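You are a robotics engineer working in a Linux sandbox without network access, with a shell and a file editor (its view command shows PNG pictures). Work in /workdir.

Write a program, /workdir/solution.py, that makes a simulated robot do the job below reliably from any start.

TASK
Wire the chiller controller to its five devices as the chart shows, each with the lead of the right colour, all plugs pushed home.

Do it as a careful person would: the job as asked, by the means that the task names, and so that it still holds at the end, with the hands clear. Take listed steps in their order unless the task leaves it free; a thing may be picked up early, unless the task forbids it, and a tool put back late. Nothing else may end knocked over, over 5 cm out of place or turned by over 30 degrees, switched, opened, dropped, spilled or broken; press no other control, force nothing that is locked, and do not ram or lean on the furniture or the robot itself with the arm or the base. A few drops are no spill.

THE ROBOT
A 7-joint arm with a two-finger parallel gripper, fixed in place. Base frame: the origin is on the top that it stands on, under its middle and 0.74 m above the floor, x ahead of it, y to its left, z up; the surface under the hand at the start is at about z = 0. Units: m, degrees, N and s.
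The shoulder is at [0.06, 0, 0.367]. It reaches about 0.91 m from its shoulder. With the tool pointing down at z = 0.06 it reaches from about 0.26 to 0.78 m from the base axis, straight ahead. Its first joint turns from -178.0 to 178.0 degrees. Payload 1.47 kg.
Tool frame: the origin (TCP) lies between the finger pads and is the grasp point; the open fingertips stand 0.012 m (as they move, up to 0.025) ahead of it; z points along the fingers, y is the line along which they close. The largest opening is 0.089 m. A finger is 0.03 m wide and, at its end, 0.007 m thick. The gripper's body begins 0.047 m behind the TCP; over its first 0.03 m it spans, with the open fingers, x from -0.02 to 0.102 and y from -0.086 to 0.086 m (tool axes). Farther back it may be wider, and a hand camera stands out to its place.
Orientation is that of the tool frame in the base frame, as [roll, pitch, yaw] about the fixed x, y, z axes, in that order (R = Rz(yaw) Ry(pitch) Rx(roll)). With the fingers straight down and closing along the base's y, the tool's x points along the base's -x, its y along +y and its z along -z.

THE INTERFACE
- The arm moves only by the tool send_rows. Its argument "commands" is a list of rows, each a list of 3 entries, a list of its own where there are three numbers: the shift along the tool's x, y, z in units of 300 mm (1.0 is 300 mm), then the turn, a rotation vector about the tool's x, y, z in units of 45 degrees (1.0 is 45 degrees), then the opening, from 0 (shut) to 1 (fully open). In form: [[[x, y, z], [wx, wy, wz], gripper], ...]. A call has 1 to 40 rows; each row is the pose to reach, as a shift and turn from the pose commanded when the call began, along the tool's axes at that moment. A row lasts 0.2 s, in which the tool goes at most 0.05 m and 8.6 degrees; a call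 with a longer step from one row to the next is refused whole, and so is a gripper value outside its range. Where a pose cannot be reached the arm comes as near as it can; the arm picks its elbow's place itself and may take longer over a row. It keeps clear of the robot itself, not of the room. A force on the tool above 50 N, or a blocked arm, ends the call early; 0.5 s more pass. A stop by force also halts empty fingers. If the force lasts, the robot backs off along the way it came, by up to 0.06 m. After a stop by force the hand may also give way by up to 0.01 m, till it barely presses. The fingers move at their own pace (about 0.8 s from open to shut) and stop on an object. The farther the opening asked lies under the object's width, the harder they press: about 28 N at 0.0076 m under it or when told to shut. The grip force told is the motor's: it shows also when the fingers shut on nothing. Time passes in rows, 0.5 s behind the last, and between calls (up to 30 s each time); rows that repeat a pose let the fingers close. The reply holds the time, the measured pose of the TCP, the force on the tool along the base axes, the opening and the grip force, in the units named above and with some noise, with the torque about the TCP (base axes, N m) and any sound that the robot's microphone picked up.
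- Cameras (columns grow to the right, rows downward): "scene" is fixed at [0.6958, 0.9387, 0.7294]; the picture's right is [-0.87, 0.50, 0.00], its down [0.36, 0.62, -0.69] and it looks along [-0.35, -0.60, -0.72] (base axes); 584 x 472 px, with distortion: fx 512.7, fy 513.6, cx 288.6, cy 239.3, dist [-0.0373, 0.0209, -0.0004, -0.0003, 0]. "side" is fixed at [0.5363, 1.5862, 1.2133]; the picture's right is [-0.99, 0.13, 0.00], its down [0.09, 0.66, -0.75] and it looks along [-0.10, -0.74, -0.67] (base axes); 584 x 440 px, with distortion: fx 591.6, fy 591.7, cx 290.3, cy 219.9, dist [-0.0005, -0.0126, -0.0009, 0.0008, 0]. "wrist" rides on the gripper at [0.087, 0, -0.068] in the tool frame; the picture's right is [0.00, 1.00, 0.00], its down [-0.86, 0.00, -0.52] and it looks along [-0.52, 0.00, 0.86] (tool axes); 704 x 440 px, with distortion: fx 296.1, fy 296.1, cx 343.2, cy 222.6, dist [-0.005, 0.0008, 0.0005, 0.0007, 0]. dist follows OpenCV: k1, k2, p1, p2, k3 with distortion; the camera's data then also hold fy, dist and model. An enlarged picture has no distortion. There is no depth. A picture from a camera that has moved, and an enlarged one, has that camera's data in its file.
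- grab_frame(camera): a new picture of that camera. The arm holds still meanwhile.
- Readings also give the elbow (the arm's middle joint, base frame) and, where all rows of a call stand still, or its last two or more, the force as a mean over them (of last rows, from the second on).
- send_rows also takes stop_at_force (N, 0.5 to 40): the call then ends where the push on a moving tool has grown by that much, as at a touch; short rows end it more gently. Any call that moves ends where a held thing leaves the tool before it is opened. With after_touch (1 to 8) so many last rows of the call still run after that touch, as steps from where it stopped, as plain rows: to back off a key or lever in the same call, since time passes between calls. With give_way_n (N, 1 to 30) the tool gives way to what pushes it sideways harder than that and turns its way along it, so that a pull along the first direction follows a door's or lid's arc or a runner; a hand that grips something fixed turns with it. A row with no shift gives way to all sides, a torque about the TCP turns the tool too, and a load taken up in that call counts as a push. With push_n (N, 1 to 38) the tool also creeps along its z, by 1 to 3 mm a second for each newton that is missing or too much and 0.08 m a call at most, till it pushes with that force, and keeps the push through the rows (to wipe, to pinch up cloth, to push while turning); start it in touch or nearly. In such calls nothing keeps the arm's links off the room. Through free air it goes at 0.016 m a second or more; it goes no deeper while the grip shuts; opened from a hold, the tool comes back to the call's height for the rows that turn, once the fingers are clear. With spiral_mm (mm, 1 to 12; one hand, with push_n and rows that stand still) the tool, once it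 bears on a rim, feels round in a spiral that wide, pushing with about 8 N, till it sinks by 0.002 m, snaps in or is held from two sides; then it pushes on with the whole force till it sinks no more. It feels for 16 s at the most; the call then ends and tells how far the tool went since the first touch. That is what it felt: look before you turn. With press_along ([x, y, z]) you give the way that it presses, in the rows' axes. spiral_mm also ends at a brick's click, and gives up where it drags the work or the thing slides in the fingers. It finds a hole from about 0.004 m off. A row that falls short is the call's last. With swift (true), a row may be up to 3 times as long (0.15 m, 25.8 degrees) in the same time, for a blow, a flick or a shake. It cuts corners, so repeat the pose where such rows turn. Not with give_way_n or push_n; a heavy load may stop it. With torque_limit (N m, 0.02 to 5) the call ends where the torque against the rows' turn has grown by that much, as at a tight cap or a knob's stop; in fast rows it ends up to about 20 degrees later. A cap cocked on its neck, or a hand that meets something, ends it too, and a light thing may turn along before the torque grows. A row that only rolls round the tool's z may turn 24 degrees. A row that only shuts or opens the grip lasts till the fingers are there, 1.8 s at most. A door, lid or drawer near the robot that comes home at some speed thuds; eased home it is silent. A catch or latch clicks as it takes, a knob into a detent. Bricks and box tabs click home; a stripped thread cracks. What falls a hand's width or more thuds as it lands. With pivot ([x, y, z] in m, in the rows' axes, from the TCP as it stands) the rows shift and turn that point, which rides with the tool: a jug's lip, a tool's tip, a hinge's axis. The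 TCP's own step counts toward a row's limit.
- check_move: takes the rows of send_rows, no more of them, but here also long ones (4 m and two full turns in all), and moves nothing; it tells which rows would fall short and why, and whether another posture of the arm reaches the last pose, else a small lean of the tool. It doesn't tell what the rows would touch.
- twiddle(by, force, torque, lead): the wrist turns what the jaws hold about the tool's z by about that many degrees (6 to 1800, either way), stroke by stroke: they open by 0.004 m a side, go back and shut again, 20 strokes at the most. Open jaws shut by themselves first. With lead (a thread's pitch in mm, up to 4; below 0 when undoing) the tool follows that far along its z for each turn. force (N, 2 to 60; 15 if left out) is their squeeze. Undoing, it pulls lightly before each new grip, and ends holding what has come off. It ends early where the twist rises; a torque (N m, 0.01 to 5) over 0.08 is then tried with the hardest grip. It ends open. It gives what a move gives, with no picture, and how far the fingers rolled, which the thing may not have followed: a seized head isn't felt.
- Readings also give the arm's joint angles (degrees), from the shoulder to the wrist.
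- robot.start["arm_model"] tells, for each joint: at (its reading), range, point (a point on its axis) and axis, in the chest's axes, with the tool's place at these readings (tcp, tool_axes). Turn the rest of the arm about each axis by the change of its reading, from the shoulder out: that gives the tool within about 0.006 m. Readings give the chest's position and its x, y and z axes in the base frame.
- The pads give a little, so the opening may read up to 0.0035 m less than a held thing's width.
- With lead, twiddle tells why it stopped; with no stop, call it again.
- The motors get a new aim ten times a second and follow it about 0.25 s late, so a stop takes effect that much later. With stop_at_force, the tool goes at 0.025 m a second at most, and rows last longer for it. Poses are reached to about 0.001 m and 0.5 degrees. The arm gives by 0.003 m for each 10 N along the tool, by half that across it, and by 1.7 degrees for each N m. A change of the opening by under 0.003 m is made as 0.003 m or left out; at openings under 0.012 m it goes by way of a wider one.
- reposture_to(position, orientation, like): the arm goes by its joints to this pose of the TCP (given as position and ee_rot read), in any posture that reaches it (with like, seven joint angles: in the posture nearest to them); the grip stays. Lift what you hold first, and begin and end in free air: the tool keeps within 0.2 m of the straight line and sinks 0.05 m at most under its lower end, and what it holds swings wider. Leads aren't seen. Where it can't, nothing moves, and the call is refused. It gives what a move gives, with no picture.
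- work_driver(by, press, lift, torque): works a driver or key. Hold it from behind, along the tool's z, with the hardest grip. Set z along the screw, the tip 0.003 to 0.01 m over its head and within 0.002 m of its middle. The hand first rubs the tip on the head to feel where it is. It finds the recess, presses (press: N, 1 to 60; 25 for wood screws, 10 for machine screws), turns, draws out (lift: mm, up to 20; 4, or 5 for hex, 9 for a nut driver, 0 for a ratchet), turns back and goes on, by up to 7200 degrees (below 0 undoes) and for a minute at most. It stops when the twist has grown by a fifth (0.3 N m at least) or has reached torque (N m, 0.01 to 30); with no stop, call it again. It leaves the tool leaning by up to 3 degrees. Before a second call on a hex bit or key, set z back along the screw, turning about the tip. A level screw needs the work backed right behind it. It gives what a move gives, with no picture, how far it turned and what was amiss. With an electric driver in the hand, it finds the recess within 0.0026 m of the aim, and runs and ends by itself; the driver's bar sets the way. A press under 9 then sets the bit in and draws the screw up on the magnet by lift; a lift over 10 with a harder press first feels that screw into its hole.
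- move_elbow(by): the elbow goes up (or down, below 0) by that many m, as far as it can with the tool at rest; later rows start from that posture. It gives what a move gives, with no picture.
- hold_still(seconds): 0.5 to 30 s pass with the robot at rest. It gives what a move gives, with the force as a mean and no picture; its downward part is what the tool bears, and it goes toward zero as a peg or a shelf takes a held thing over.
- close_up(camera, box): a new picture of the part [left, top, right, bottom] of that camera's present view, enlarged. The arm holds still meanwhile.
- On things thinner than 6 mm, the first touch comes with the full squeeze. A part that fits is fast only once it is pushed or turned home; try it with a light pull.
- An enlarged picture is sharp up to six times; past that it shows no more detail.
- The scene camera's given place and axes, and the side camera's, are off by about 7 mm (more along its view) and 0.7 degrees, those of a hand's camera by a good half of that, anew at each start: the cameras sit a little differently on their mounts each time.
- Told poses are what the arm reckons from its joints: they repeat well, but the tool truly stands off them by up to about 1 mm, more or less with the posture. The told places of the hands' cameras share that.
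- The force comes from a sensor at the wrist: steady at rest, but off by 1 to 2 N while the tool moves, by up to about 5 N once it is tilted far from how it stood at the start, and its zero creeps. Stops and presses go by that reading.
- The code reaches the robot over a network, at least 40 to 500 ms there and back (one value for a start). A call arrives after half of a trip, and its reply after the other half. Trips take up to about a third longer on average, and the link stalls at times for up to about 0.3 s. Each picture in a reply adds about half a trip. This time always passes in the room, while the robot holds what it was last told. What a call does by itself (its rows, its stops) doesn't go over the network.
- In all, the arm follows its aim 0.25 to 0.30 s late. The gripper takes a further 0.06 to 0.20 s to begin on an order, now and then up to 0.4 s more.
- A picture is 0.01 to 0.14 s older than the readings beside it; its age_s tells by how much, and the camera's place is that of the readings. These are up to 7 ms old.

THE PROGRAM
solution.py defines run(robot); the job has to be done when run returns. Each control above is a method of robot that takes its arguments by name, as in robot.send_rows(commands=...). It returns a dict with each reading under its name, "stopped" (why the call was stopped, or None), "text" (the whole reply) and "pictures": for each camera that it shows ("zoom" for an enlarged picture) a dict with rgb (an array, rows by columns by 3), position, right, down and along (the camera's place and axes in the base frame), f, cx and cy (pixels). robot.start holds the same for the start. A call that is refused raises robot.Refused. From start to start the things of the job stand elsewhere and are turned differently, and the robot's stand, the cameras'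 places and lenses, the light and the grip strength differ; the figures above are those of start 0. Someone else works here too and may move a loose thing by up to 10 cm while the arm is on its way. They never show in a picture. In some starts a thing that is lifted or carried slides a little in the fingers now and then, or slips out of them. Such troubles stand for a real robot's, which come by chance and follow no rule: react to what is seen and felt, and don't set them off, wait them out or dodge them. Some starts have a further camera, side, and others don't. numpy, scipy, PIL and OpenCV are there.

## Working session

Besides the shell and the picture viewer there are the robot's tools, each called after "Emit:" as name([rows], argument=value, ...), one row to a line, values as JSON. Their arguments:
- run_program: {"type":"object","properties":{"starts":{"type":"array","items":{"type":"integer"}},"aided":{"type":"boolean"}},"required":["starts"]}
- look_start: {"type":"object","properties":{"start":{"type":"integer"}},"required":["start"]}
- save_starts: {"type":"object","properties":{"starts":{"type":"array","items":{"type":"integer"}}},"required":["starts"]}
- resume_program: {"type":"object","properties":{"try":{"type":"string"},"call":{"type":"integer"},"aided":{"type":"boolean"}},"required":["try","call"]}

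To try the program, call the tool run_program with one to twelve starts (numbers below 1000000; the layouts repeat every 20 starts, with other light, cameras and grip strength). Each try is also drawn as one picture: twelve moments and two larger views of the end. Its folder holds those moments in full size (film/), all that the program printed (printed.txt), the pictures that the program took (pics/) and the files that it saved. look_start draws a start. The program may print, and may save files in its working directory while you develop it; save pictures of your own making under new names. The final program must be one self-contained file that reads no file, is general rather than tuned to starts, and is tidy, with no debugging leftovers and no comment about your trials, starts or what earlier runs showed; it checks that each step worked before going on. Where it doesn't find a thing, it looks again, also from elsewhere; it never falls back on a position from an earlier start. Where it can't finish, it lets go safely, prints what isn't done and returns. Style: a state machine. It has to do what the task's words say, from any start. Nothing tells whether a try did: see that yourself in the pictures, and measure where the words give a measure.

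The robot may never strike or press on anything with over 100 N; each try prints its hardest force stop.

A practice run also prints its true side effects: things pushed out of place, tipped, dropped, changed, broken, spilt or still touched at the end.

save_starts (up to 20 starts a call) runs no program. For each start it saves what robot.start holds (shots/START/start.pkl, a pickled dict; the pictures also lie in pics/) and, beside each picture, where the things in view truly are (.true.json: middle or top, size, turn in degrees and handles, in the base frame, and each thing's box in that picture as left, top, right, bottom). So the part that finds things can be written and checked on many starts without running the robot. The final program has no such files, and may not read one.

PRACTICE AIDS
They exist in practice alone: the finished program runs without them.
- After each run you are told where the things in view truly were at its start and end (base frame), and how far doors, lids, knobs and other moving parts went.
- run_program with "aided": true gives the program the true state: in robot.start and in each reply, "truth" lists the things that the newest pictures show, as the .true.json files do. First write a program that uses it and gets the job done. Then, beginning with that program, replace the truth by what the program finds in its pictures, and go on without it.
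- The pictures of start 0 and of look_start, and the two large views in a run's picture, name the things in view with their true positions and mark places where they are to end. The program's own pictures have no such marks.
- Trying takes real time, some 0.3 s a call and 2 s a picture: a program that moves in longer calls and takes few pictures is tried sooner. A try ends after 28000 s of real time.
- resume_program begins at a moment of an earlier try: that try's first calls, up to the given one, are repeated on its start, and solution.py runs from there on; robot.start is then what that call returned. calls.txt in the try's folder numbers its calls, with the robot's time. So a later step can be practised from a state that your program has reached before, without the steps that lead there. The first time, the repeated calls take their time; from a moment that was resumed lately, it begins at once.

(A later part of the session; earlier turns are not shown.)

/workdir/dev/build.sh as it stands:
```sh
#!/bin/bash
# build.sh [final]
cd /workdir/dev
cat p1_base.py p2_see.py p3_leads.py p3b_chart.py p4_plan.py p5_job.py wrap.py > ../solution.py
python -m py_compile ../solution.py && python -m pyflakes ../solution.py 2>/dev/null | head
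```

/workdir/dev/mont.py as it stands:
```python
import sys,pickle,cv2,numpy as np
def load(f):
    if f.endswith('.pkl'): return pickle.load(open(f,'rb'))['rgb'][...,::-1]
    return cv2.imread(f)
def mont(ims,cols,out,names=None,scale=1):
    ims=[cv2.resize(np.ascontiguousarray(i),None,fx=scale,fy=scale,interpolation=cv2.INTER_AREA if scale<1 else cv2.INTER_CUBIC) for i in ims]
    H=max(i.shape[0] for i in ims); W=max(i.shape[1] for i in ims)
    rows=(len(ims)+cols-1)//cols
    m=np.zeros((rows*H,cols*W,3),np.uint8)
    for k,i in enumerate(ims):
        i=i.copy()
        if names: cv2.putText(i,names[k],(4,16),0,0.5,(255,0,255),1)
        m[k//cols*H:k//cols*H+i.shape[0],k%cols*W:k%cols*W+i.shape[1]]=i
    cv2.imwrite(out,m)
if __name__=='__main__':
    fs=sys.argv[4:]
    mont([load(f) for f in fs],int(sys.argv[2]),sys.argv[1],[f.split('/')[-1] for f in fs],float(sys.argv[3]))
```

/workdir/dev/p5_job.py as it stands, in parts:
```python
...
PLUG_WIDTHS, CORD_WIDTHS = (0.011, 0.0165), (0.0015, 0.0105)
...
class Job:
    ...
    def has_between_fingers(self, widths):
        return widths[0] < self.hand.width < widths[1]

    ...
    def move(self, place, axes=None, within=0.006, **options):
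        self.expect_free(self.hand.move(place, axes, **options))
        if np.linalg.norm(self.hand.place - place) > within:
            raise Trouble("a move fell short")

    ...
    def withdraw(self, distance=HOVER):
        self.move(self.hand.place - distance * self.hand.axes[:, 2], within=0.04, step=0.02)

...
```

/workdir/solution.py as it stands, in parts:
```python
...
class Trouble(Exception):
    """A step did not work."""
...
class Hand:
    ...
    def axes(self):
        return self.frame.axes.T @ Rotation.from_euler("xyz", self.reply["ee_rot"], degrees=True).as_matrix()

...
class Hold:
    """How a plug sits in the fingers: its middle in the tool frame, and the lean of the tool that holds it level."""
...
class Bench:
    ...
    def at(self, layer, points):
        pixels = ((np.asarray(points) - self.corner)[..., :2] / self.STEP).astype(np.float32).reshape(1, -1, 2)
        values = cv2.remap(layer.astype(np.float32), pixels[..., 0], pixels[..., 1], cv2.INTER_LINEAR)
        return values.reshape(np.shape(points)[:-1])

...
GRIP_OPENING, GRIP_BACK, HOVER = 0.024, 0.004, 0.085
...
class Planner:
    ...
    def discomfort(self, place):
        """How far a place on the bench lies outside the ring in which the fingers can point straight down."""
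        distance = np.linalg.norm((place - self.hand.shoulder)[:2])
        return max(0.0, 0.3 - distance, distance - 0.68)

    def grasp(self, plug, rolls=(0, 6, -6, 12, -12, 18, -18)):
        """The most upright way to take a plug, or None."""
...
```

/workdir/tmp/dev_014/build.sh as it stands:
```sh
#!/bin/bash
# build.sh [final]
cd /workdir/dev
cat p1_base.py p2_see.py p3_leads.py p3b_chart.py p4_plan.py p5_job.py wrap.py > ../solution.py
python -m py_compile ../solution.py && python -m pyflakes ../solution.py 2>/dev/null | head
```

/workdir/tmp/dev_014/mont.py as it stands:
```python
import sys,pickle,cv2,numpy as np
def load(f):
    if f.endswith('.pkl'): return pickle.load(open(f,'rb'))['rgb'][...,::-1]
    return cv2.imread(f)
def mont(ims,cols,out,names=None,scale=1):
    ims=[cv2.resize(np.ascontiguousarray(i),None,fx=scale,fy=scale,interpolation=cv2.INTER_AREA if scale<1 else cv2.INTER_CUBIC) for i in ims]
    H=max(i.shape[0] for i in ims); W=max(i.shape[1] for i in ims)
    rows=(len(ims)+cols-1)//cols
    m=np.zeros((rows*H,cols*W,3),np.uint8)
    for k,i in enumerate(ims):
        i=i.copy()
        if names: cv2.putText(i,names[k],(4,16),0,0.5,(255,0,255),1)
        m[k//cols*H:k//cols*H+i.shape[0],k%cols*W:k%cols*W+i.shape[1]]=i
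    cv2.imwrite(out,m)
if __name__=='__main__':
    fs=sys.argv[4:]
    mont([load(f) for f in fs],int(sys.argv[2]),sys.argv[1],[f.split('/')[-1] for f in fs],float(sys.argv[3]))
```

```bash
cd /workdir; cat dev/p5_job.py
```

```text
# ---------------------------------------------------------------------------------------------- the job

# Poses to look from: x, y, z, and the hand's heading, lean and roll.
UNIT_VIEW = (0.0, -0.13, 0.33, 90, -18, 0)
SOCKET_VIEWS = ((0.0, -0.06, 0.13, 90, 10, 0), (0.0, -0.055, 0.11, 120, 10, 0), (0.0, -0.055, 0.11, 60, 10, 0),
                (0.0, -0.045, 0.11, 90, 0, 22), (0.0, -0.045, 0.11, 90, 0, -22), (0.0, -0.05, 0.08, 90, 0, 0))
CHART_VIEWS = ((0.0, -0.1, 0.32, 90, 40, 0), (0.05, -0.06, 0.35, 90, 33, 0), (-0.05, -0.14, 0.38, 90, 40, 0))
BENCH_VIEWS = ((0.0, -0.1, 0.36, 90, -18, 0), (-0.12, -0.1, 0.36, 90, -18, 0), (0.12, -0.1, 0.36, 90, -18, 0))
BENCH_BOX = (-0.46, -0.37, 0.46, -0.012)

HANG_HEIGHT, HANG_BEHIND = 0.47, 0.08
PLUG_WIDTHS, CORD_WIDTHS = (0.011, 0.0165), (0.0015, 0.0105)
BOOT_HOLD = Hold(-BODY_HALF - FINGER_HALF - 0.002, 0.019, 0.0)
SEARCH = ((0, 0, 0.0006), (0, 0, 0.0025), (0, 0, -0.002), (0.002, 0, 0.0006), (-0.002, 0, 0.0006))
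PUSHES = (17, 22, 27, 32, 37)
MOST_TAKES, MOST_SETBACKS = 14, 30


def pose(view):
    return np.array(view[:3]), tool_axes(*view[3:])


class Job:
    """The state machine. Each state is a method that returns the next one, or raises Trouble."""

    def __init__(self, robot):
        self.hand = Hand(robot)
        self.wiring = {}  # colour: (port, device)
        self.filled = {}  # socket: colour
        self.loose, self.inspected = set(), set()
        self.planner = Planner(self.hand, self.filled)
        self.takes, self.tugs = dict.fromkeys(COLOURS, 0), dict.fromkeys(COLOURS, 0)
        self.failures, self.setbacks, self.failed_state = [], 0, None
        self.bench = self.edge = None

        # The work in hand.
        self.colour = self.grasp = self.hold = self.socket = self.other_end = None
        self.offset, self.depth, self.bias, self.misses, self.pushes = np.zeros(3), 0.0, 0.0, 0, 0

    def run(self):
        state = self.locate_unit
        while state:
            log('STATE', state.__name__)
            try:
                state = state()
            except Trouble as trouble:
                log('TROUBLE', trouble)
                print(f"{state.__name__}: {trouble}")
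                self.setbacks += 1
                self.failed_state, state = state, self.recover if self.setbacks < MOST_SETBACKS + 3 else self.report

    # Moves and checks that the states share.

    def has_between_fingers(self, widths):
        return widths[0] < self.hand.width < widths[1]

    def open_sockets(self, colour):
        return [name for name in self.wiring[colour] if name not in self.filled]

    def anchor(self):
        """The place on the bench under the socket that the lead in hand is in already, or None."""
        return next((socket_place(name) * (1, 1, 0) for name in self.wiring[self.colour] if name in self.filled), None)

    def expect_free(self, stopped):
        if stopped:
            raise Trouble(f"a move was stopped: {stopped}")
        if self.hold and not self.has_between_fingers(PLUG_WIDTHS):
            raise Trouble("the plug has left the fingers")

    def move(self, place, axes=None, within=0.006, **options):
        self.expect_free(self.hand.move(place, axes, **options))
        if np.linalg.norm(self.hand.place - place) > within:
            raise Trouble("a move fell short")

    def travel(self, place, axes, side=None):
        """Swings to a pose, by way of one above the bench where the direct way is not clear."""
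        hand, side = self.hand, side or self.planner.side
        joints = hand.joints_for(place, axes, side)
        if joints is not None and not self.planner.clear_path(joints):
            log('detour')
            between = np.r_[np.clip((place + hand.place)[0] / 2, -0.15, 0.15), -0.13, 0.2]
            self.expect_free(hand.swing(between, self.planner.facing_panel(between), self.planner.side))
        self.expect_free(hand.swing(place, axes, side))

    def carry(self, x, y, z, **options):
        """A slow move through the air, facing the panel."""
        place = np.array([x, y, z])
        self.move(place, self.planner.facing_panel(place), within=0.1, step=0.018, **options)

    def withdraw(self, distance=HOVER):
        self.move(self.hand.place - distance * self.hand.axes[:, 2], within=0.04, step=0.02)

    def let_go(self):
        self.hold = None
        self.hand.grip(GRIP_OPENING)

    def close_on(self, grasp):
        """Comes down from the hover until the fingertips touch, and shuts. Returns how far above the bench."""
        hand, along = self.hand, grasp.axes[:, 2]
        self.move(grasp.place - 0.04 * along, grasp.axes, step=0.02)
        hand.move(grasp.place + 0.005 * along, step=0.004, stop_at_force=3)
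        gap = (grasp.place - hand.place) @ along
        if gap > 0.011:
            raise Trouble("the fingers came down on something")
        hand.grip(0.0)
        log(f'gap {gap * 1000:.1f} w {hand.width * 1000:.1f}')
        return gap

    def socket_pose(self, shift, hold=None):
        """The tool's pose that has a held plug in line with the socket, its middle `shift` from there."""
        hold = hold or self.hold
        axes = self.planner.socket_axes(self.socket, hold)
        if axes is None:
            raise Trouble(f"socket {self.socket} is out of reach")
        return socket_place(self.socket) + self.offset + shift - axes @ hold.place, axes

    def free_room(self):
        """A map of how far it is from each place on the bench to anything but the lead in hand."""
        bench = self.bench
        own = cv2.dilate((bench.maps[self.colour] > 0.3).astype(np.uint8), np.ones((3, 3), np.uint8))
        free = ~(bench.taken & (own == 0)) & bench.known
        room = cv2.distanceTransform(free.astype(np.uint8), cv2.DIST_L2, 3) * bench.STEP
        return cv2.GaussianBlur(np.minimum(room, 0.04), (0, 0), 10)

    def landing(self, start, angles, penalty):
        """The best place for a lead's free plug when its other one is in the socket above `start`."""
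        room = self.free_room()
        places = [start + reach * direction(-90 + angle) for reach in np.arange(0.25, 0.335, 0.01) for angle in angles]
        return max((p for p in places if self.edge + 0.075 < p[1] < -0.12),
                   key=lambda p: self.bench.at(room, p) + 0.03 * p[1] - 0.25 * self.planner.discomfort(p) - penalty(p))

    def failed_at(self, plug):
        return sum(p.colour == plug.colour and np.linalg.norm(p.place - plug.place) < 0.015 for p in self.failures)

    # Getting to know the unit.

    def overviews(self):
        """Pictures that may show the unit: those of the fixed cameras, then the hand's as it looks round."""
        hand = self.hand
        for camera in sorted(set(hand.robot.start["pictures"]) - {"wrist"}):
            yield View(hand.robot.grab_frame(camera=camera)["pictures"][camera], Frame())
        for azimuth in (0, 40, -40, 80, -80):
            hand.frame = Frame()
            self.expect_free(hand.swing(0.45 * direction(azimuth) + 0.5 * UP, tool_axes(azimuth + 180, -30)))
            yield hand.look()

    def locate_unit(self):
        """Finds the unit roughly, and then from straight above."""
        hand = self.hand
        hand.grip(FULL_OPENING)
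        self.move(np.r_[hand.place[:2], 0.38], within=0.05)
        for view in self.overviews():
            hand.frame, match = find_unit(view)
            log('match', match)
            if match > 0.6 and hand.joints_for(*pose(UNIT_VIEW)) is not None:
                self.expect_free(hand.swing(*pose(UNIT_VIEW)))
                hand.frame, match = find_unit(View(hand.look().picture, Frame()))
                log('match', match)
                if match > 0.6:
                    return self.calibrate
        raise Trouble("the controller is not in sight")

    def calibrate(self):
        """Looks at the sockets from several sides, to learn where they and the hand camera truly are."""
        hand, sightings, miss = self.hand, [], np.inf
        looks = [(*pose(view), PORTS) for view in SOCKET_VIEWS]
        for x in (-0.2, 0.2):
            place = np.array([x, -0.06, 0.115])
            looks.append((place, self.planner.facing_panel(place), [n for n in DEVICES if abs(DEVICES[n] - x) < 0.05]))
        for place, axes, names in looks:
            self.travel(place, axes)
            view = hand.zoom((345, 241), 141)
            for name in names:
                found = find_socket(view, name, 0.016 if len(sightings) < 10 else 0.008)
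                if found is not None:
                    sightings.append((view.picture, name, view.project(found)))
            if not sightings:
                raise Trouble("the ports are not where the controller seemed to be")
            hand.frame, hand.mount, miss = fit_mount(sightings, hand.frame, hand.mount)
        log('fit', hand.frame.origin, hand.frame.yaw, hand.mount * 1000, miss, len(sightings), 'shoulder', hand.shoulder)
        if len(sightings) < 12 or miss > 0.0006:
            hand.mount = np.zeros(6)
            raise Trouble("the sightings of the sockets do not agree")
        return self.read_wiring

    def read_wiring(self):
        hand = self.hand
        for view in CHART_VIEWS:
            self.travel(*pose(view))
            ends = np.reshape(list(chart_bars(hand.look()).values()), (-1, 2))
            if len(ends):
                chart = hand.zoom((ends.min(0) + ends.max(0)) / 2, 0.8 * np.ptp(ends, axis=0).max())
                panels = [hand.look_at(np.array([x, 0.017, DEVICE_TOP]), 0.075) for x in (-0.23, 0.0, 0.24)]
                self.wiring = read_chart(chart, panels)
            if self.wiring:
                log('wiring', self.wiring)
                self.let_go()
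                return self.survey
        raise Trouble("the chart cannot be read")

    # Taking a lead.

    def choices(self, bench, colour):
        """The ways to go on with a lead, as (cost, state, grasp). A begun one is first, then those near the panel."""
        plugs = [plug for plug in bench.plugs(colour) if plug.place[1] > self.edge + 0.005][:4]
        order = -8.0 if len(self.open_sockets(colour)) == 1 else -20 * np.median([p.place[1] for p in plugs] or [-0.2])
        yield order + 4.0 + 3.0 * self.tugs[colour], self.tug, None
        for plug in plugs:
            grasp = self.planner.grasp(plug)
            SEEN.append(plug)
            if grasp:
                doubt = clutter(bench, plug) + 3 * (1 - plug.score) + 2.5 * self.failed_at(plug)
                log(f'   {colour} {plug.place[:2]} h{plug.heading:.0f} s{plug.score:.2f} lean {grasp.lean} roll {grasp.roll} clutter {clutter(bench, plug):.2f} cost {order + grasp.cost + doubt:.2f}')
                yield order + grasp.cost + doubt, self.pick, grasp
            else: log(f'   {colour} {plug.place[:2]} h{plug.heading:.0f} s{plug.score:.2f} no grasp')

    def survey(self):
        """Maps the bench, from further places if that shows no plug to take, and chooses what to do next."""
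        hand, options = self.hand, []
        colours = [colour for colour in self.wiring if self.open_sockets(colour) and self.takes[colour] < MOST_TAKES]
        if not colours:
            return self.inspect
        for view in BENCH_VIEWS:
            self.travel(*pose(view))
            bench = Bench([hand.zoom((x, 128), 128) for x in (225, 479)], BENCH_BOX)
            self.edge = self.edge or bench.front_edge()
            options += [(*choice, colour, bench) for colour in colours for choice in self.choices(bench, colour)]
            _, state, self.grasp, self.colour, self.bench = min(options, key=lambda option: option[0])
            if self.grasp:
                break
        show_bench(self)
        self.takes[self.colour] += 1
        return state

    def look_closely(self, plug):
        """The pose of a plug on the bench as the hand sees it from its hover."""
        view = self.hand.look_at(plug.place, 0.05)
        keep('pick', view, plug)
        near = Bench([view], np.r_[plug.place[:2] - 0.06, plug.place[:2] + 0.06])
        guesses = [other for other in near.plugs(plug.colour) if np.linalg.norm(other.place - plug.place) < 0.025][:1]
        fits = [fit_lying(view, guess) for guess in guesses + [plug, plug.reversed()]]
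        best = max(fits, key=lambda fit: fit.score)
        log(f'pick {plug.colour} at {(best.place[:2] * 1000).round()} h{best.heading:.0f} moved {((best.place - plug.place)[:2] * 1000).round()} s', *[f'{f.score:.2f}' for f in fits])
        if best.score < 0.3:
            raise Trouble("the plug is not where it was")
        return best

    def pick(self):
        grasp = self.grasp
        self.failures.append(grasp.plug)
        for _ in range(3):
            self.travel(grasp.hover, grasp.axes, grasp.side)
            rough, grasp = grasp, self.planner.grasp(self.look_closely(grasp.plug))
            if grasp is None:
                raise Trouble("the plug cannot be taken")
            if grasp.side == rough.side and np.linalg.norm(grasp.axes - rough.axes) < 0.45:
                break
        else:
            raise Trouble("the pictures of the plug do not agree")
        log('lean', grasp.lean, grasp.roll, grasp.side * self.planner.side)
        gap = self.close_on(grasp)
        if not self.has_between_fingers(PLUG_WIDTHS):
            raise Trouble("the fingers did not close on the plug alone")
        self.failures.pop()
        self.grasp, self.misses, self.other_end = grasp, 0, None
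        self.hold = Hold(grasp.hold.x, grasp.hold.z + (0.5 * gap if gap > 0.0025 else 0.0), grasp.lean)
        self.withdraw()
        sockets = self.open_sockets(self.colour)
        self.socket = min(sockets, key=lambda name: self.planner.towards * SOCKETS[name])
        return self.lay_out if len(sockets) == 2 else self.line_up

    def lay_out(self):
        """Lifts the lead out from among the others, and lays its other plug down on a free place."""
        plug, towards = self.grasp.plug, self.planner.towards
        before = self.planner.line_up(self.socket)[0] * (1, 1, 0)
        self.other_end = self.landing(socket_place(self.socket) * (1, 1, 0), towards * np.arange(16, 72, 2),
                                      lambda p: 0.4 * max(0.0, 0.23 - np.linalg.norm(p - before)))
        log('landing', (self.other_end[:2] * 1000).round())
        x = towards * np.clip(towards * plug.place[0], -0.2, 0.22)
        place = np.array([x, np.clip(plug.place[1], -0.2, -0.1), 0.17])
        self.travel(place, self.planner.facing_panel(place))
        self.carry(x, -0.14, HANG_HEIGHT, stop_at_force=6)
        x, y = self.other_end[0] + 0.025 * towards, self.other_end[1] + HANG_BEHIND
        self.carry(x, y, HANG_HEIGHT, rest=4)
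        self.hand.call("hold_still", self.hand.commanded(), seconds=1.0)
        self.carry(x - 0.1 * towards, y, HANG_HEIGHT - 0.1)
        self.carry(before[0], before[1], 0.14)
        return self.line_up

    def cord_grasp(self):
        """A grasp of the cord as near to its free end as may be, the cord's heading there, and its way so far."""
        bench, anchor = self.bench, self.anchor()
        points, ways = bench.cord(self.colour, np.array([self.planner.towards, 0, 0]) if anchor is None else anchor)
        spots = []
        for index in np.flatnonzero((ways > 0.12) & (points[:, 1] > self.edge + 0.02))[::3]:
            near = points[np.abs(ways - ways[index]) < 0.02]
            spot = Plug(self.colour, points[index] * (1, 1, 0) + CORD_RADIUS * UP, bearing(near[-1] - near[0]))
            if not bench.at(bench.thick, near).any():
                cost = 2 * clutter(bench, spot) + self.failed_at(spot) + 10 * self.planner.discomfort(spot.place)
                spots.append((cost + 3 * abs(ways[index] - 0.33), ways[index], spot))
        for _, way, spot in sorted(spots, key=lambda entry: entry[0]):
            grasps = [self.planner.grasp(either, (0, 6, -6)) for either in (spot, spot.reversed())]
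            if any(grasps):
                return min(filter(None, grasps), key=lambda grasp: grasp.cost), spot.heading, way
        raise Trouble(f"the {self.colour} cord is not within reach")

    def tug(self):
        """Takes a lead by its cord and draws a plug that cannot be taken, or is not in sight, onto the open bench."""
        hand, anchor = self.hand, self.anchor()
        self.tugs[self.colour] += 1
        grasp, heading, way = self.cord_grasp()
        self.failures.append(grasp.plug)
        if anchor is None:
            target, swing = np.array([-0.1 * np.sign(grasp.place[0]), -0.17, 0.0]), 0.0
        else:
            reach = self.landing(anchor, np.r_[-70:-39:2, 40:71:2],
                                 lambda p: 0.0002 * abs(wrap(bearing(p - anchor) - heading))) - anchor
            target = anchor + unit(reach) * max(0.75 * way, np.linalg.norm(reach) + way - LEAD_LENGTH)
            swing = np.clip(wrap(bearing(reach) - heading), -90, 90)
        log(f'tug {self.colour} at {(grasp.plug.place[:2] * 1000).round()} to {(target[:2] * 1000).round()} h{heading:.0f} swing {swing:.0f} way {way:.2f} lean {grasp.lean} {grasp.roll}')
        self.travel(grasp.hover, grasp.axes, grasp.side)
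        self.close_on(grasp)
        if not self.has_between_fingers(CORD_WIDTHS):
            raise Trouble("the cord is not between the fingers")
        hand.move(0.85 * grasp.place + 0.15 * target + 0.07 * UP, step=0.005, stop_at_force=6)
        hand.move(target + 0.1 * UP, tool_axes(grasp.plug.heading + swing), step=0.005, stop_at_force=6)
        hand.move(np.r_[hand.place[:2], FINGER_TIP + 0.004], step=0.005, stop_at_force=4)
        self.let_go()
        self.withdraw()
        return self.survey

    def put_down(self):
        """Lays the held plug on a free part of the bench, so that it can be taken afresh."""
        hand, room, anchor = self.hand, self.free_room(), self.anchor()
        other = next(p for p in (anchor, self.other_end, hand.place * (1, 1, 0)) if p is not None)

        def merit(place):
            apart = np.linalg.norm(place - other)
            return (self.bench.at(room, place + np.outer((-0.03, 0, 0.02), INWARD)).min() + 0.03 * place[1]
                    - 0.5 * self.planner.discomfort(place) - 0.5 * max(0.0, 0.2 - apart, apart - 0.29))

        place = max(lattice(np.arange(-0.3, 0.3, 0.01), np.arange(-0.2, -0.075, 0.01), (BODY_RADIUS,)), key=merit)
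        log('put down', (place[:2] * 1000).round())
        axes = tool_axes(90, float(np.clip(self.hold.lean, -15.0, 20.0)))
        place = place - axes @ self.hold.place
        if hand.place[2] < 0.1:
            self.withdraw(0.04)
        self.travel(place + 0.08 * UP, axes)
        self.move(place + 0.02 * UP, step=0.015)
        hand.move(place - 0.004 * UP, step=0.004, stop_at_force=3)
        self.let_go()
        self.withdraw()
        return self.survey

    # Plugging in.

    def line_up(self):
        """Brings the plug near its socket and looks at how it sits in the fingers."""
        hand = self.hand
        place, axes = self.planner.line_up(self.socket)
        if self.misses == 0:
            self.travel(place - 0.05 * axes[:, 2], axes)
        self.move(place, axes, step=0.015, rest=2)
        view = hand.look_at(hand.place + hand.axes @ self.hold.place, 0.026)
        keep_hand('before', self, view)
        was = self.hold
        self.hold = fit_held(view, hand, self.colour, self.hold)
        log(f'hold {was.x * 1000:.1f} {was.z * 1000:.1f} {was.lean:.0f} -> {self.hold.x * 1000:.1f} {self.hold.z * 1000:.1f} {self.hold.lean:.1f} s{self.hold.score:.2f}')
        usable = self.hold.firm and self.planner.socket_axes(self.socket, self.hold) is not None
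        return self.insert if usable and self.misses < len(SEARCH) else self.put_down

    def insert(self):
        """Aims at the socket that the camera shows between the fingers, and feels whether the pin goes in."""
        hand, socket = self.hand, socket_place(self.socket)
        self.offset = np.zeros(3)
        self.move(*self.socket_pose(GATE), step=0.02, rest=0)
        self.move(*self.socket_pose(STAND_OFF), step=0.012, rest=2)
        view = hand.look_at(socket, 0.02)
        found = find_socket(view, self.socket, 0.005)
        keep('socket', view, None)
        if found is not None:
            self.offset = found - socket
        log('socket', self.socket, None if found is None else (self.offset[[0, 2]] * 1000).round(1))
        self.move(*self.socket_pose(SEARCH[self.misses] - (PIN_TIP + 0.004) * INWARD), step=0.008, rest=3)
        self.bias, hand.snapped = -hand.force @ INWARD, False
        hand.press(INWARD, self.bias + 4)
        touch = hand.place[1]
        if not hand.snapped:
            hand.press(INWARD, self.bias + 12)
        depth = (hand.place + hand.axes @ self.hold.place)[1]
        log(f'touch {(depth - hand.place[1] + touch) * 1000:.1f} {depth * 1000:.1f} bias {self.bias:.1f}', 'SNAP' * hand.snapped)
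        if hand.snapped or hand.place[1] - touch > 0.001 and depth > -0.0235:
            self.pushes = 0
            return self.push_home
        self.misses += 1
        self.move(hand.place - 0.02 * INWARD, step=0.008)
        self.move(*self.socket_pose(GATE), step=0.015)
        return self.line_up

    def push_home(self):
        """Pushes harder and harder until the plug snaps in, then lets go."""
        hand = self.hand
        for force in PUSHES[:None if self.pushes else -1]:
            if hand.snapped or hand.place[1] > -FINGER_HALF - 0.0015:
                break
            hand.press(INWARD, self.bias + force)
            log(f'push {force} {hand.place[1] * 1000:.1f}', 'SNAP' * hand.snapped)
            if FORCE_REPUSH and not self.pushes: break
        self.pushes += 1
        hand.press(INWARD, self.bias + 1, rows=6)
        self.let_go()
        self.filled[self.socket] = self.colour
        self.withdraw(0.06)
        return self.check_socket

    def check_socket(self):
        """Looks at how deep the plug sits."""
        hand, socket = self.hand, socket_place(self.socket) + self.offset
        view = hand.look_at(socket - 0.025 * INWARD, 0.028)
        depth, score = fit_seated(view, self.colour, socket)
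        keep('seated', view, None)
        log(f'seated {self.socket} {depth * 1000:.1f} s{score:.2f}')
        seen = score > 0.25
        self.depth = depth if seen else HOME[1] - 0.004
        home = depth > HOME[1] - 0.002 if seen else hand.snapped
        if not seen and find_socket(view, self.socket, 0.003) is not None:
            return self.start_over
        if self.pushes < 3 and not (home and hand.snapped):
            return self.push_again
        (self.loose.discard if home else self.loose.add)(self.socket)
        self.withdraw(0.03)
        return self.survey

    def push_again(self):
        """Takes the plug by its boot, so that the fingers bear on the back of its body."""
        hand = self.hand
        place, axes = self.socket_pose(self.depth * INWARD, BOOT_HOLD)
        self.move(place - 0.05 * axes[:, 2], axes, step=0.015)
        hand.move(place, axes, step=0.004, rest=2, stop_at_force=4)
        self.bias, hand.snapped = -hand.force @ INWARD, False
        hand.grip(0.0)
        log(f'again w {hand.width * 1000:.1f}')
        return self.push_home if hand.width > CORD_WIDTHS[0] else self.start_over

    def start_over(self):
        """Notes that the socket is empty after all."""
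        del self.filled[self.socket]
        self.loose.discard(self.socket)
        self.inspected.clear()
        raise Trouble(f"the plug has come out of socket {self.socket}")

    # The end.

    def inspect(self):
        """Looks once more at each plug, now that no lead is moved any more."""
        names = sorted(set(self.filled) - self.inspected, key=SOCKETS.get)
        if not names:
            return self.report
        self.socket, self.colour = names[0], self.filled[names[0]]
        self.inspected.add(self.socket)
        self.offset, self.pushes, self.hand.snapped = np.zeros(3), 1, self.socket not in self.loose
        place, axes = self.socket_pose(HOME, PLAIN_HOLD)
        self.travel(place - HOVER * axes[:, 2], axes)
        self.move(place - 0.06 * axes[:, 2])
        return self.check_socket

    def recover(self):
        """Frees the hand without dropping anything, and goes back to looking."""
        hand = self.hand
        if self.hold and self.has_between_fingers(PLUG_WIDTHS):
            if self.failed_state not in (self.put_down, self.recover):
                return self.put_down
            hand.move(np.r_[hand.place[:2], FINGER_TIP], step=0.012, stop_at_force=3)
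        self.let_go()
        if hand.place[2] < 0.13:
            hand.move(hand.place - HOVER * hand.axes[:, 2], step=0.02)
        if self.setbacks >= MOST_SETBACKS:
            return self.report
        return self.survey if self.wiring else self.locate_unit

    def report(self):
        """Lifts the hand clear and tells what is not done."""
        if self.wiring and self.setbacks < MOST_SETBACKS:
            self.travel(*pose(BENCH_VIEWS[0]))
            self.grasp = None; self.bench = Bench([self.hand.zoom((x, 128), 128) for x in (225, 479)], BENCH_BOX); show_bench(self)
        faults = [f"the {colour} lead is not {'pushed home' if name in self.filled else 'plugged in'} at {name}"
                  for colour, names in self.wiring.items() for name in names
                  if name not in self.filled or name in self.loose]
        if not self.wiring:
            faults = ["nothing is wired, as the unit or its chart was not made out"]
        print("Not done: " + "; ".join(faults) if faults else "All five leads are wired and pushed home.")


def run(robot):
    Job(robot).run()
```

```bash
cd /workdir; ls runs/019_start1 | head -100 | tr '\n' ' '; cat dev/km.sh; dev/km.sh 019 3 0.6 bench
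```

```text
calls.txt film film.png k001_bench.png k002_pick.jpg k002_pick.pkl k003_before.jpg k003_before.pkl k004_socket.jpg k005_seated.jpg k006_bench.png k007_pick.jpg k007_pick.pkl k008_bench.png k009_bench.png k010_pick.jpg k010_pick.pkl k011_before.jpg k011_before.pkl k012_bench.png k013_pick.jpg k013_pick.pkl k014_before.jpg k014_before.pkl k015_socket.jpg k016_seated.jpg k017_bench.png k018_pick.jpg k018_pick.pkl k019_before.jpg k019_before.pkl k020_socket.jpg k021_seated.jpg k022_bench.png k023_pick.jpg k023_pick.pkl k024_bench.png k025_bench.png k026_pick.jpg k026_pick.pkl k027_before.jpg k027_before.pkl k028_socket.jpg k029_seated.jpg k030_bench.png k031_pick.jpg k031_pick.pkl k032_before.jpg k032_before.pkl k033_socket.jpg k034_seated.jpg k035_bench.png k036_pick.jpg k036_pick.pkl k037_bench.png k038_bench.png k039_pick.jpg k039_pick.pkl k040_before.jpg k040_before.pkl k041_socket.jpg k042_seated.jpg k043_bench.png k044_pick.jpg k044_pick.pkl k045_before.jpg k045_before.pkl k046_socket.jpg k047_seated.jpg k048_bench.png k049_pick.jpg k049_pick.pkl k050_bench.png k051_bench.png k052_pick.jpg k052_pick.pkl k053_before.jpg k053_before.pkl k054_socket.jpg k055_seated.jpg k056_bench.png k057_pick.jpg k057_pick.pkl k058_before.jpg k058_before.pkl k059_socket.jpg k060_seated.jpg k061_bench.png k062_pick.jpg k062_pick.pkl k063_bench.png k064_pick.jpg k064_pick.pkl k065_bench.png k066_bench.png k067_pick.jpg k067_pick.pkl k068_bench.png k069_pick.jpg k069_pick.pkl #!/bin/bash
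# km.sh RUN COLS SCALE k-numbers or patterns... : montage of kept pictures. RUN like 012_start6 or 012
d=/workdir/runs/$1; [ -d $d ] || d=$(ls -d /workdir/runs/$1* | head -1); c=$2; s=$3; shift 3; f=""
for k in "$@"; do
  if [[ $k =~ ^[0-9]+$ ]]; then p=$(printf "k%03d_*" $k); else p="k*$k*"; fi
  f="$f $(ls $d/$p | grep -v pkl)"
done
rm -f /workdir/tmp/m.png; python /workdir/dev/mont.py /workdir/tmp/m.png $c $s $f
```

```bash
cd /workdir; ls runs/019_start1 | tail -32 | tr '\n' ' '; dev/km.sh 019 2 0.8 8 9 61 63 65 66 68 $(ls runs/019_start1 | grep bench | tail -1 | cut -c3-4)
```

```text
k061_bench.png k062_pick.jpg k062_pick.pkl k063_bench.png k064_pick.jpg k064_pick.pkl k065_bench.png k066_bench.png k067_pick.jpg k067_pick.pkl k068_bench.png k069_pick.jpg k069_pick.pkl k070_before.jpg k070_before.pkl k071_socket.jpg k072_seated.jpg k073_seated.jpg k074_seated.jpg k075_seated.jpg k076_seated.jpg k077_seated.jpg k078_seated.jpg k079_seated.jpg k080_seated.jpg k081_seated.jpg k082_seated.jpg k083_bench.png log.txt pics printed.txt solution.py 
```

View /workdir/tmp/m.png

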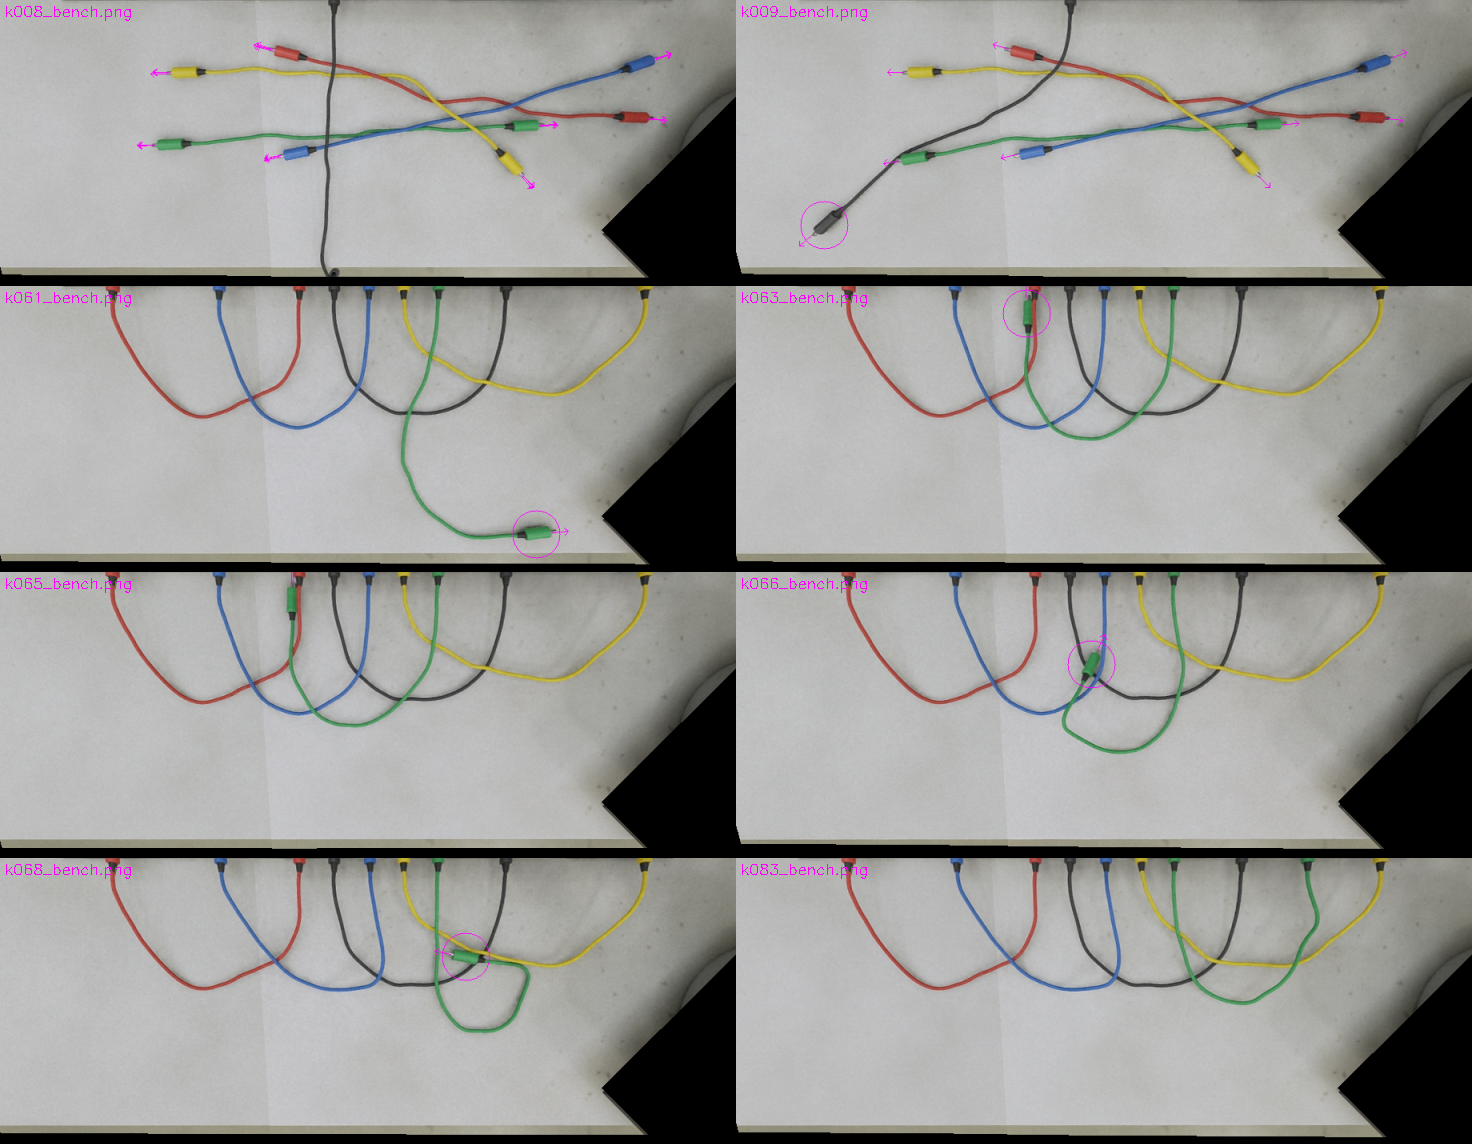

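```bash
cd /workdir; awk '/saved k066/,/saved k068/' runs/019_start1/log.txt | cut -c1-230; grep -n "fit" runs/019_start1/log.txt runs/018_start21/log.txt | cut -c1-220; dev/km.sh 019 3 0.7 47 74 67 55 77 69
```

```text
saved k066_bench
STATE pick
  #466 repo 0  t1003.6 p[ -17.1 -130.3  109.7] F[ 1.2 -0.2 -0.3] w24.2/0.1 J[ 38  23   0 127   0  30 -72] 
  #467 close_up {'camera': 'wrist', 'box': [208, 127, 457, 283]} 
saved k067_pick
pick green at [ -16. -129.] h68 moved [-1. -2.] s 0.62 0.62 0.33
lean 0 0 1
  #468 send 4  t1005.7 p[ -17.8 -133.    65.1] F[ 1.1 -0.1 -0.3] w24.2/0.2 J[ 38  30   1 126  -1  24 -73] 
  #469 send 13 {'stop_at_force': 3} t1008.8 p[ -18.6 -131.8   30.2] F[0.9 1.6 1.6] w24.6/0.4 J[ 37  36   1 124  -2  20 -73] ['stopped in row 12: the force on the tool changed by as much as was asked; the commanded pose now lies on
  #470 send 2  t1010.5 p[ -18.5 -132.5   30.4] F[ 0.4 -0.2  0.9] w13.7/28.0 J[ 38  36   1 124  -2  20 -73] ['stopped in row 2: the held thing left the tool; the commanded pose is now the measured one']
gap 5.2 w 13.7
  #471 send 6  t1012.5 p[ -14.4 -124.6  110.4] F[ 1.7 12.1 -9.6] w13.3/27.8 J[ 36  23   2 127  -2  30 -73] 
STATE line_up
  #472 repo 0  t1014.0 p[ 129.  -129.1  132.1] F[ 1.3  0.1 -1. ] w3.1/27.9 J[ 30   2   6 152  -2  31 -98] 
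TROUBLE the plug has left the fingers
STATE recover
  #473 send 2  t1015.6 p[ 127.3 -129.1  132.6] F[ 0.9 -0.1 -0.5] w24.6/0.0 J[ 30   2   6 152  -2  31 -98] 
STATE survey
  #474 repo 0  t1017.4 p[  -0.3 -100.5  360.1] F[1.1 0.1 0.3] w24.6/0.0 J[  24    2    3  109   17   75 -114] 
  #475 close_up {'camera': 'wrist', 'box': [20, 0, 430, 256]} 
  #476 close_up {'camera': 'wrist', 'box': [274, 0, 684, 256]} 
   green [ 0.123  -0.1359] h170 s0.93 lean 0 roll 0 clutter 1.24 cost -6.56
saved k068_bench
runs/019_start1/log.txt:26:fit [ 0.5155  0.1914 -0.0004] 225.13922712939936 [6.8966 0.6137 1.1713 0.5876 1.2224 6.0229] 0.00015768153939122402 29 shoulder [ 0.4568 -0.1878  0.3674]
runs/018_start21/log.txt:26:fit [ 0.5152  0.191  -0.0005] 225.00372662259045 [-0.9447  1.7163  4.1068  0.0722  3.802  -5.0724] 0.00010486534448935335 28 shoulder [ 0.4569 -0.1871  0.3676]
```

View /workdir/tmp/m.png

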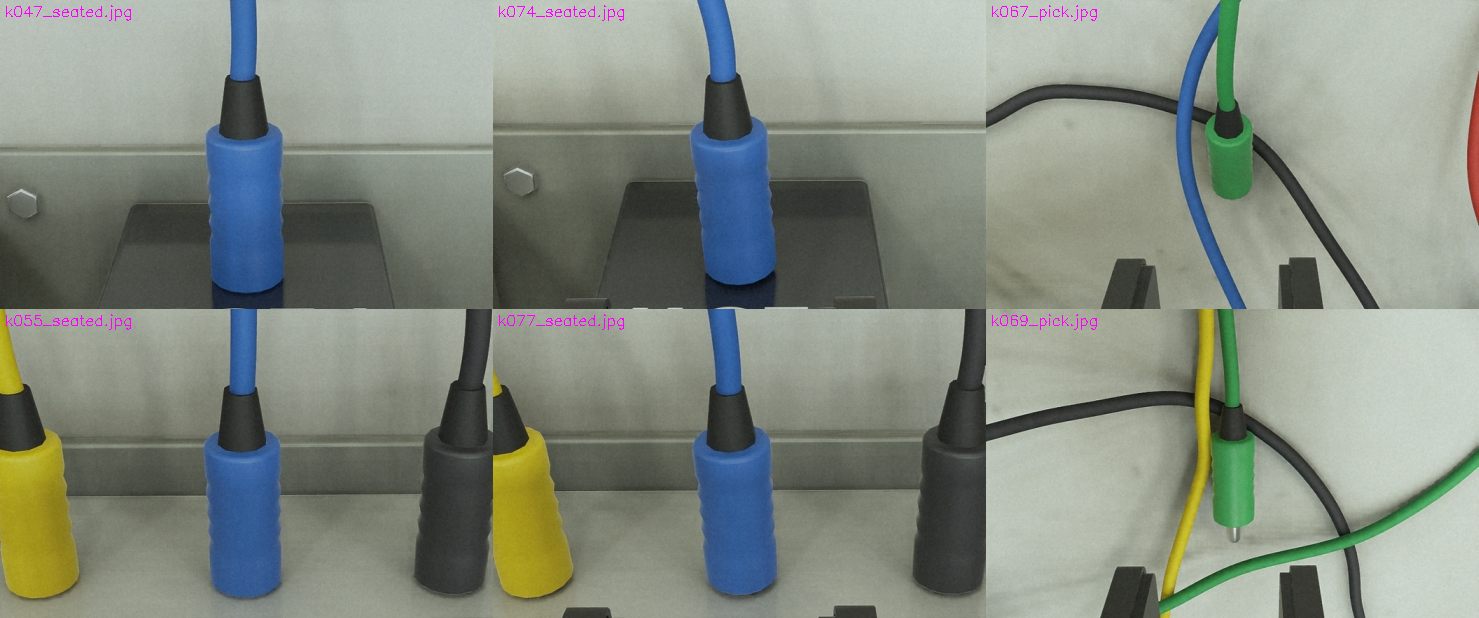

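```bash
cd /workdir; python - <<'E'
import re
p='dev/p5_job.py'; s=open(p).read()
old='''        self.failures.pop()
        self.grasp, self.misses, self.other_end = grasp, 0, None
        self.hold = Hold(grasp.hold.x, grasp.hold.z + (0.5 * gap if gap > 0.0025 else 0.0), grasp.lean)
        self.withdraw()
'''
new='''        taken_at = self.hand.place
        if self.hand.move(taken_at - HOVER * grasp.axes[:, 2], step=0.005, stop_at_force=4):
            self.hand.move(taken_at, step=0.005, stop_at_force=4)
            raise Trouble("something holds the plug down")
        self.failures.pop()
        self.grasp, self.misses, self.other_end = grasp, 0, None
        self.hold = Hold(grasp.hold.x, grasp.hold.z + (0.5 * gap if gap > 0.0025 else 0.0), grasp.lean)
        self.expect_free(None)
'''
assert old in s; s=s.replace(old,new)
old='''        return max((p for p in places if self.edge + 0.075 < p[1] < -0.12),
                   key=lambda p: self.bench.at(room, p) + 0.03 * p[1] - 0.25 * self.planner.discomfort(p) - penalty(p))
'''
new='''        return max(places, key=lambda p: (self.edge + 0.075 < p[1] < -0.12, self.bench.at(room, p) + 0.03 * p[1]
                                          - 0.25 * self.planner.discomfort(p) - penalty(p)))
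'''
assert old in s; s=s.replace(old,new)
old='''    def expect_free(self, stopped):
        if stopped:
            raise Trouble(f"a move was stopped: {stopped}")
        if self.hold and not self.has_between_fingers(PLUG_WIDTHS):
            raise Trouble("the plug has left the fingers")
'''
new='''    def expect_held(self):
        if self.hold and not self.has_between_fingers(PLUG_WIDTHS):
            raise Trouble("the plug has left the fingers")

    def expect_free(self, stopped):
        self.expect_held()
        if stopped:
            raise Trouble(f"a move was stopped: {stopped}")
'''
assert old in s; s=s.replace(old,new)
s=s.replace("        self.expect_free(None)\n","        self.expect_held()\n")
open(p,'w').write(s)
E
dev/build.sh; grep -c hack solution.py; tail -3 solution.py | cut -c1-100
```

```text
0
    return [(x['name'].split()[0], HAND[0].frame.from_base(x['centre'])) for x in t if 'plug' in x['
def truth_log(job):
    log('truth', LAST[0].get('time_s'), *[((p - job.hand.place * (1, 1, 0)) * 1000).round().astype(i
```

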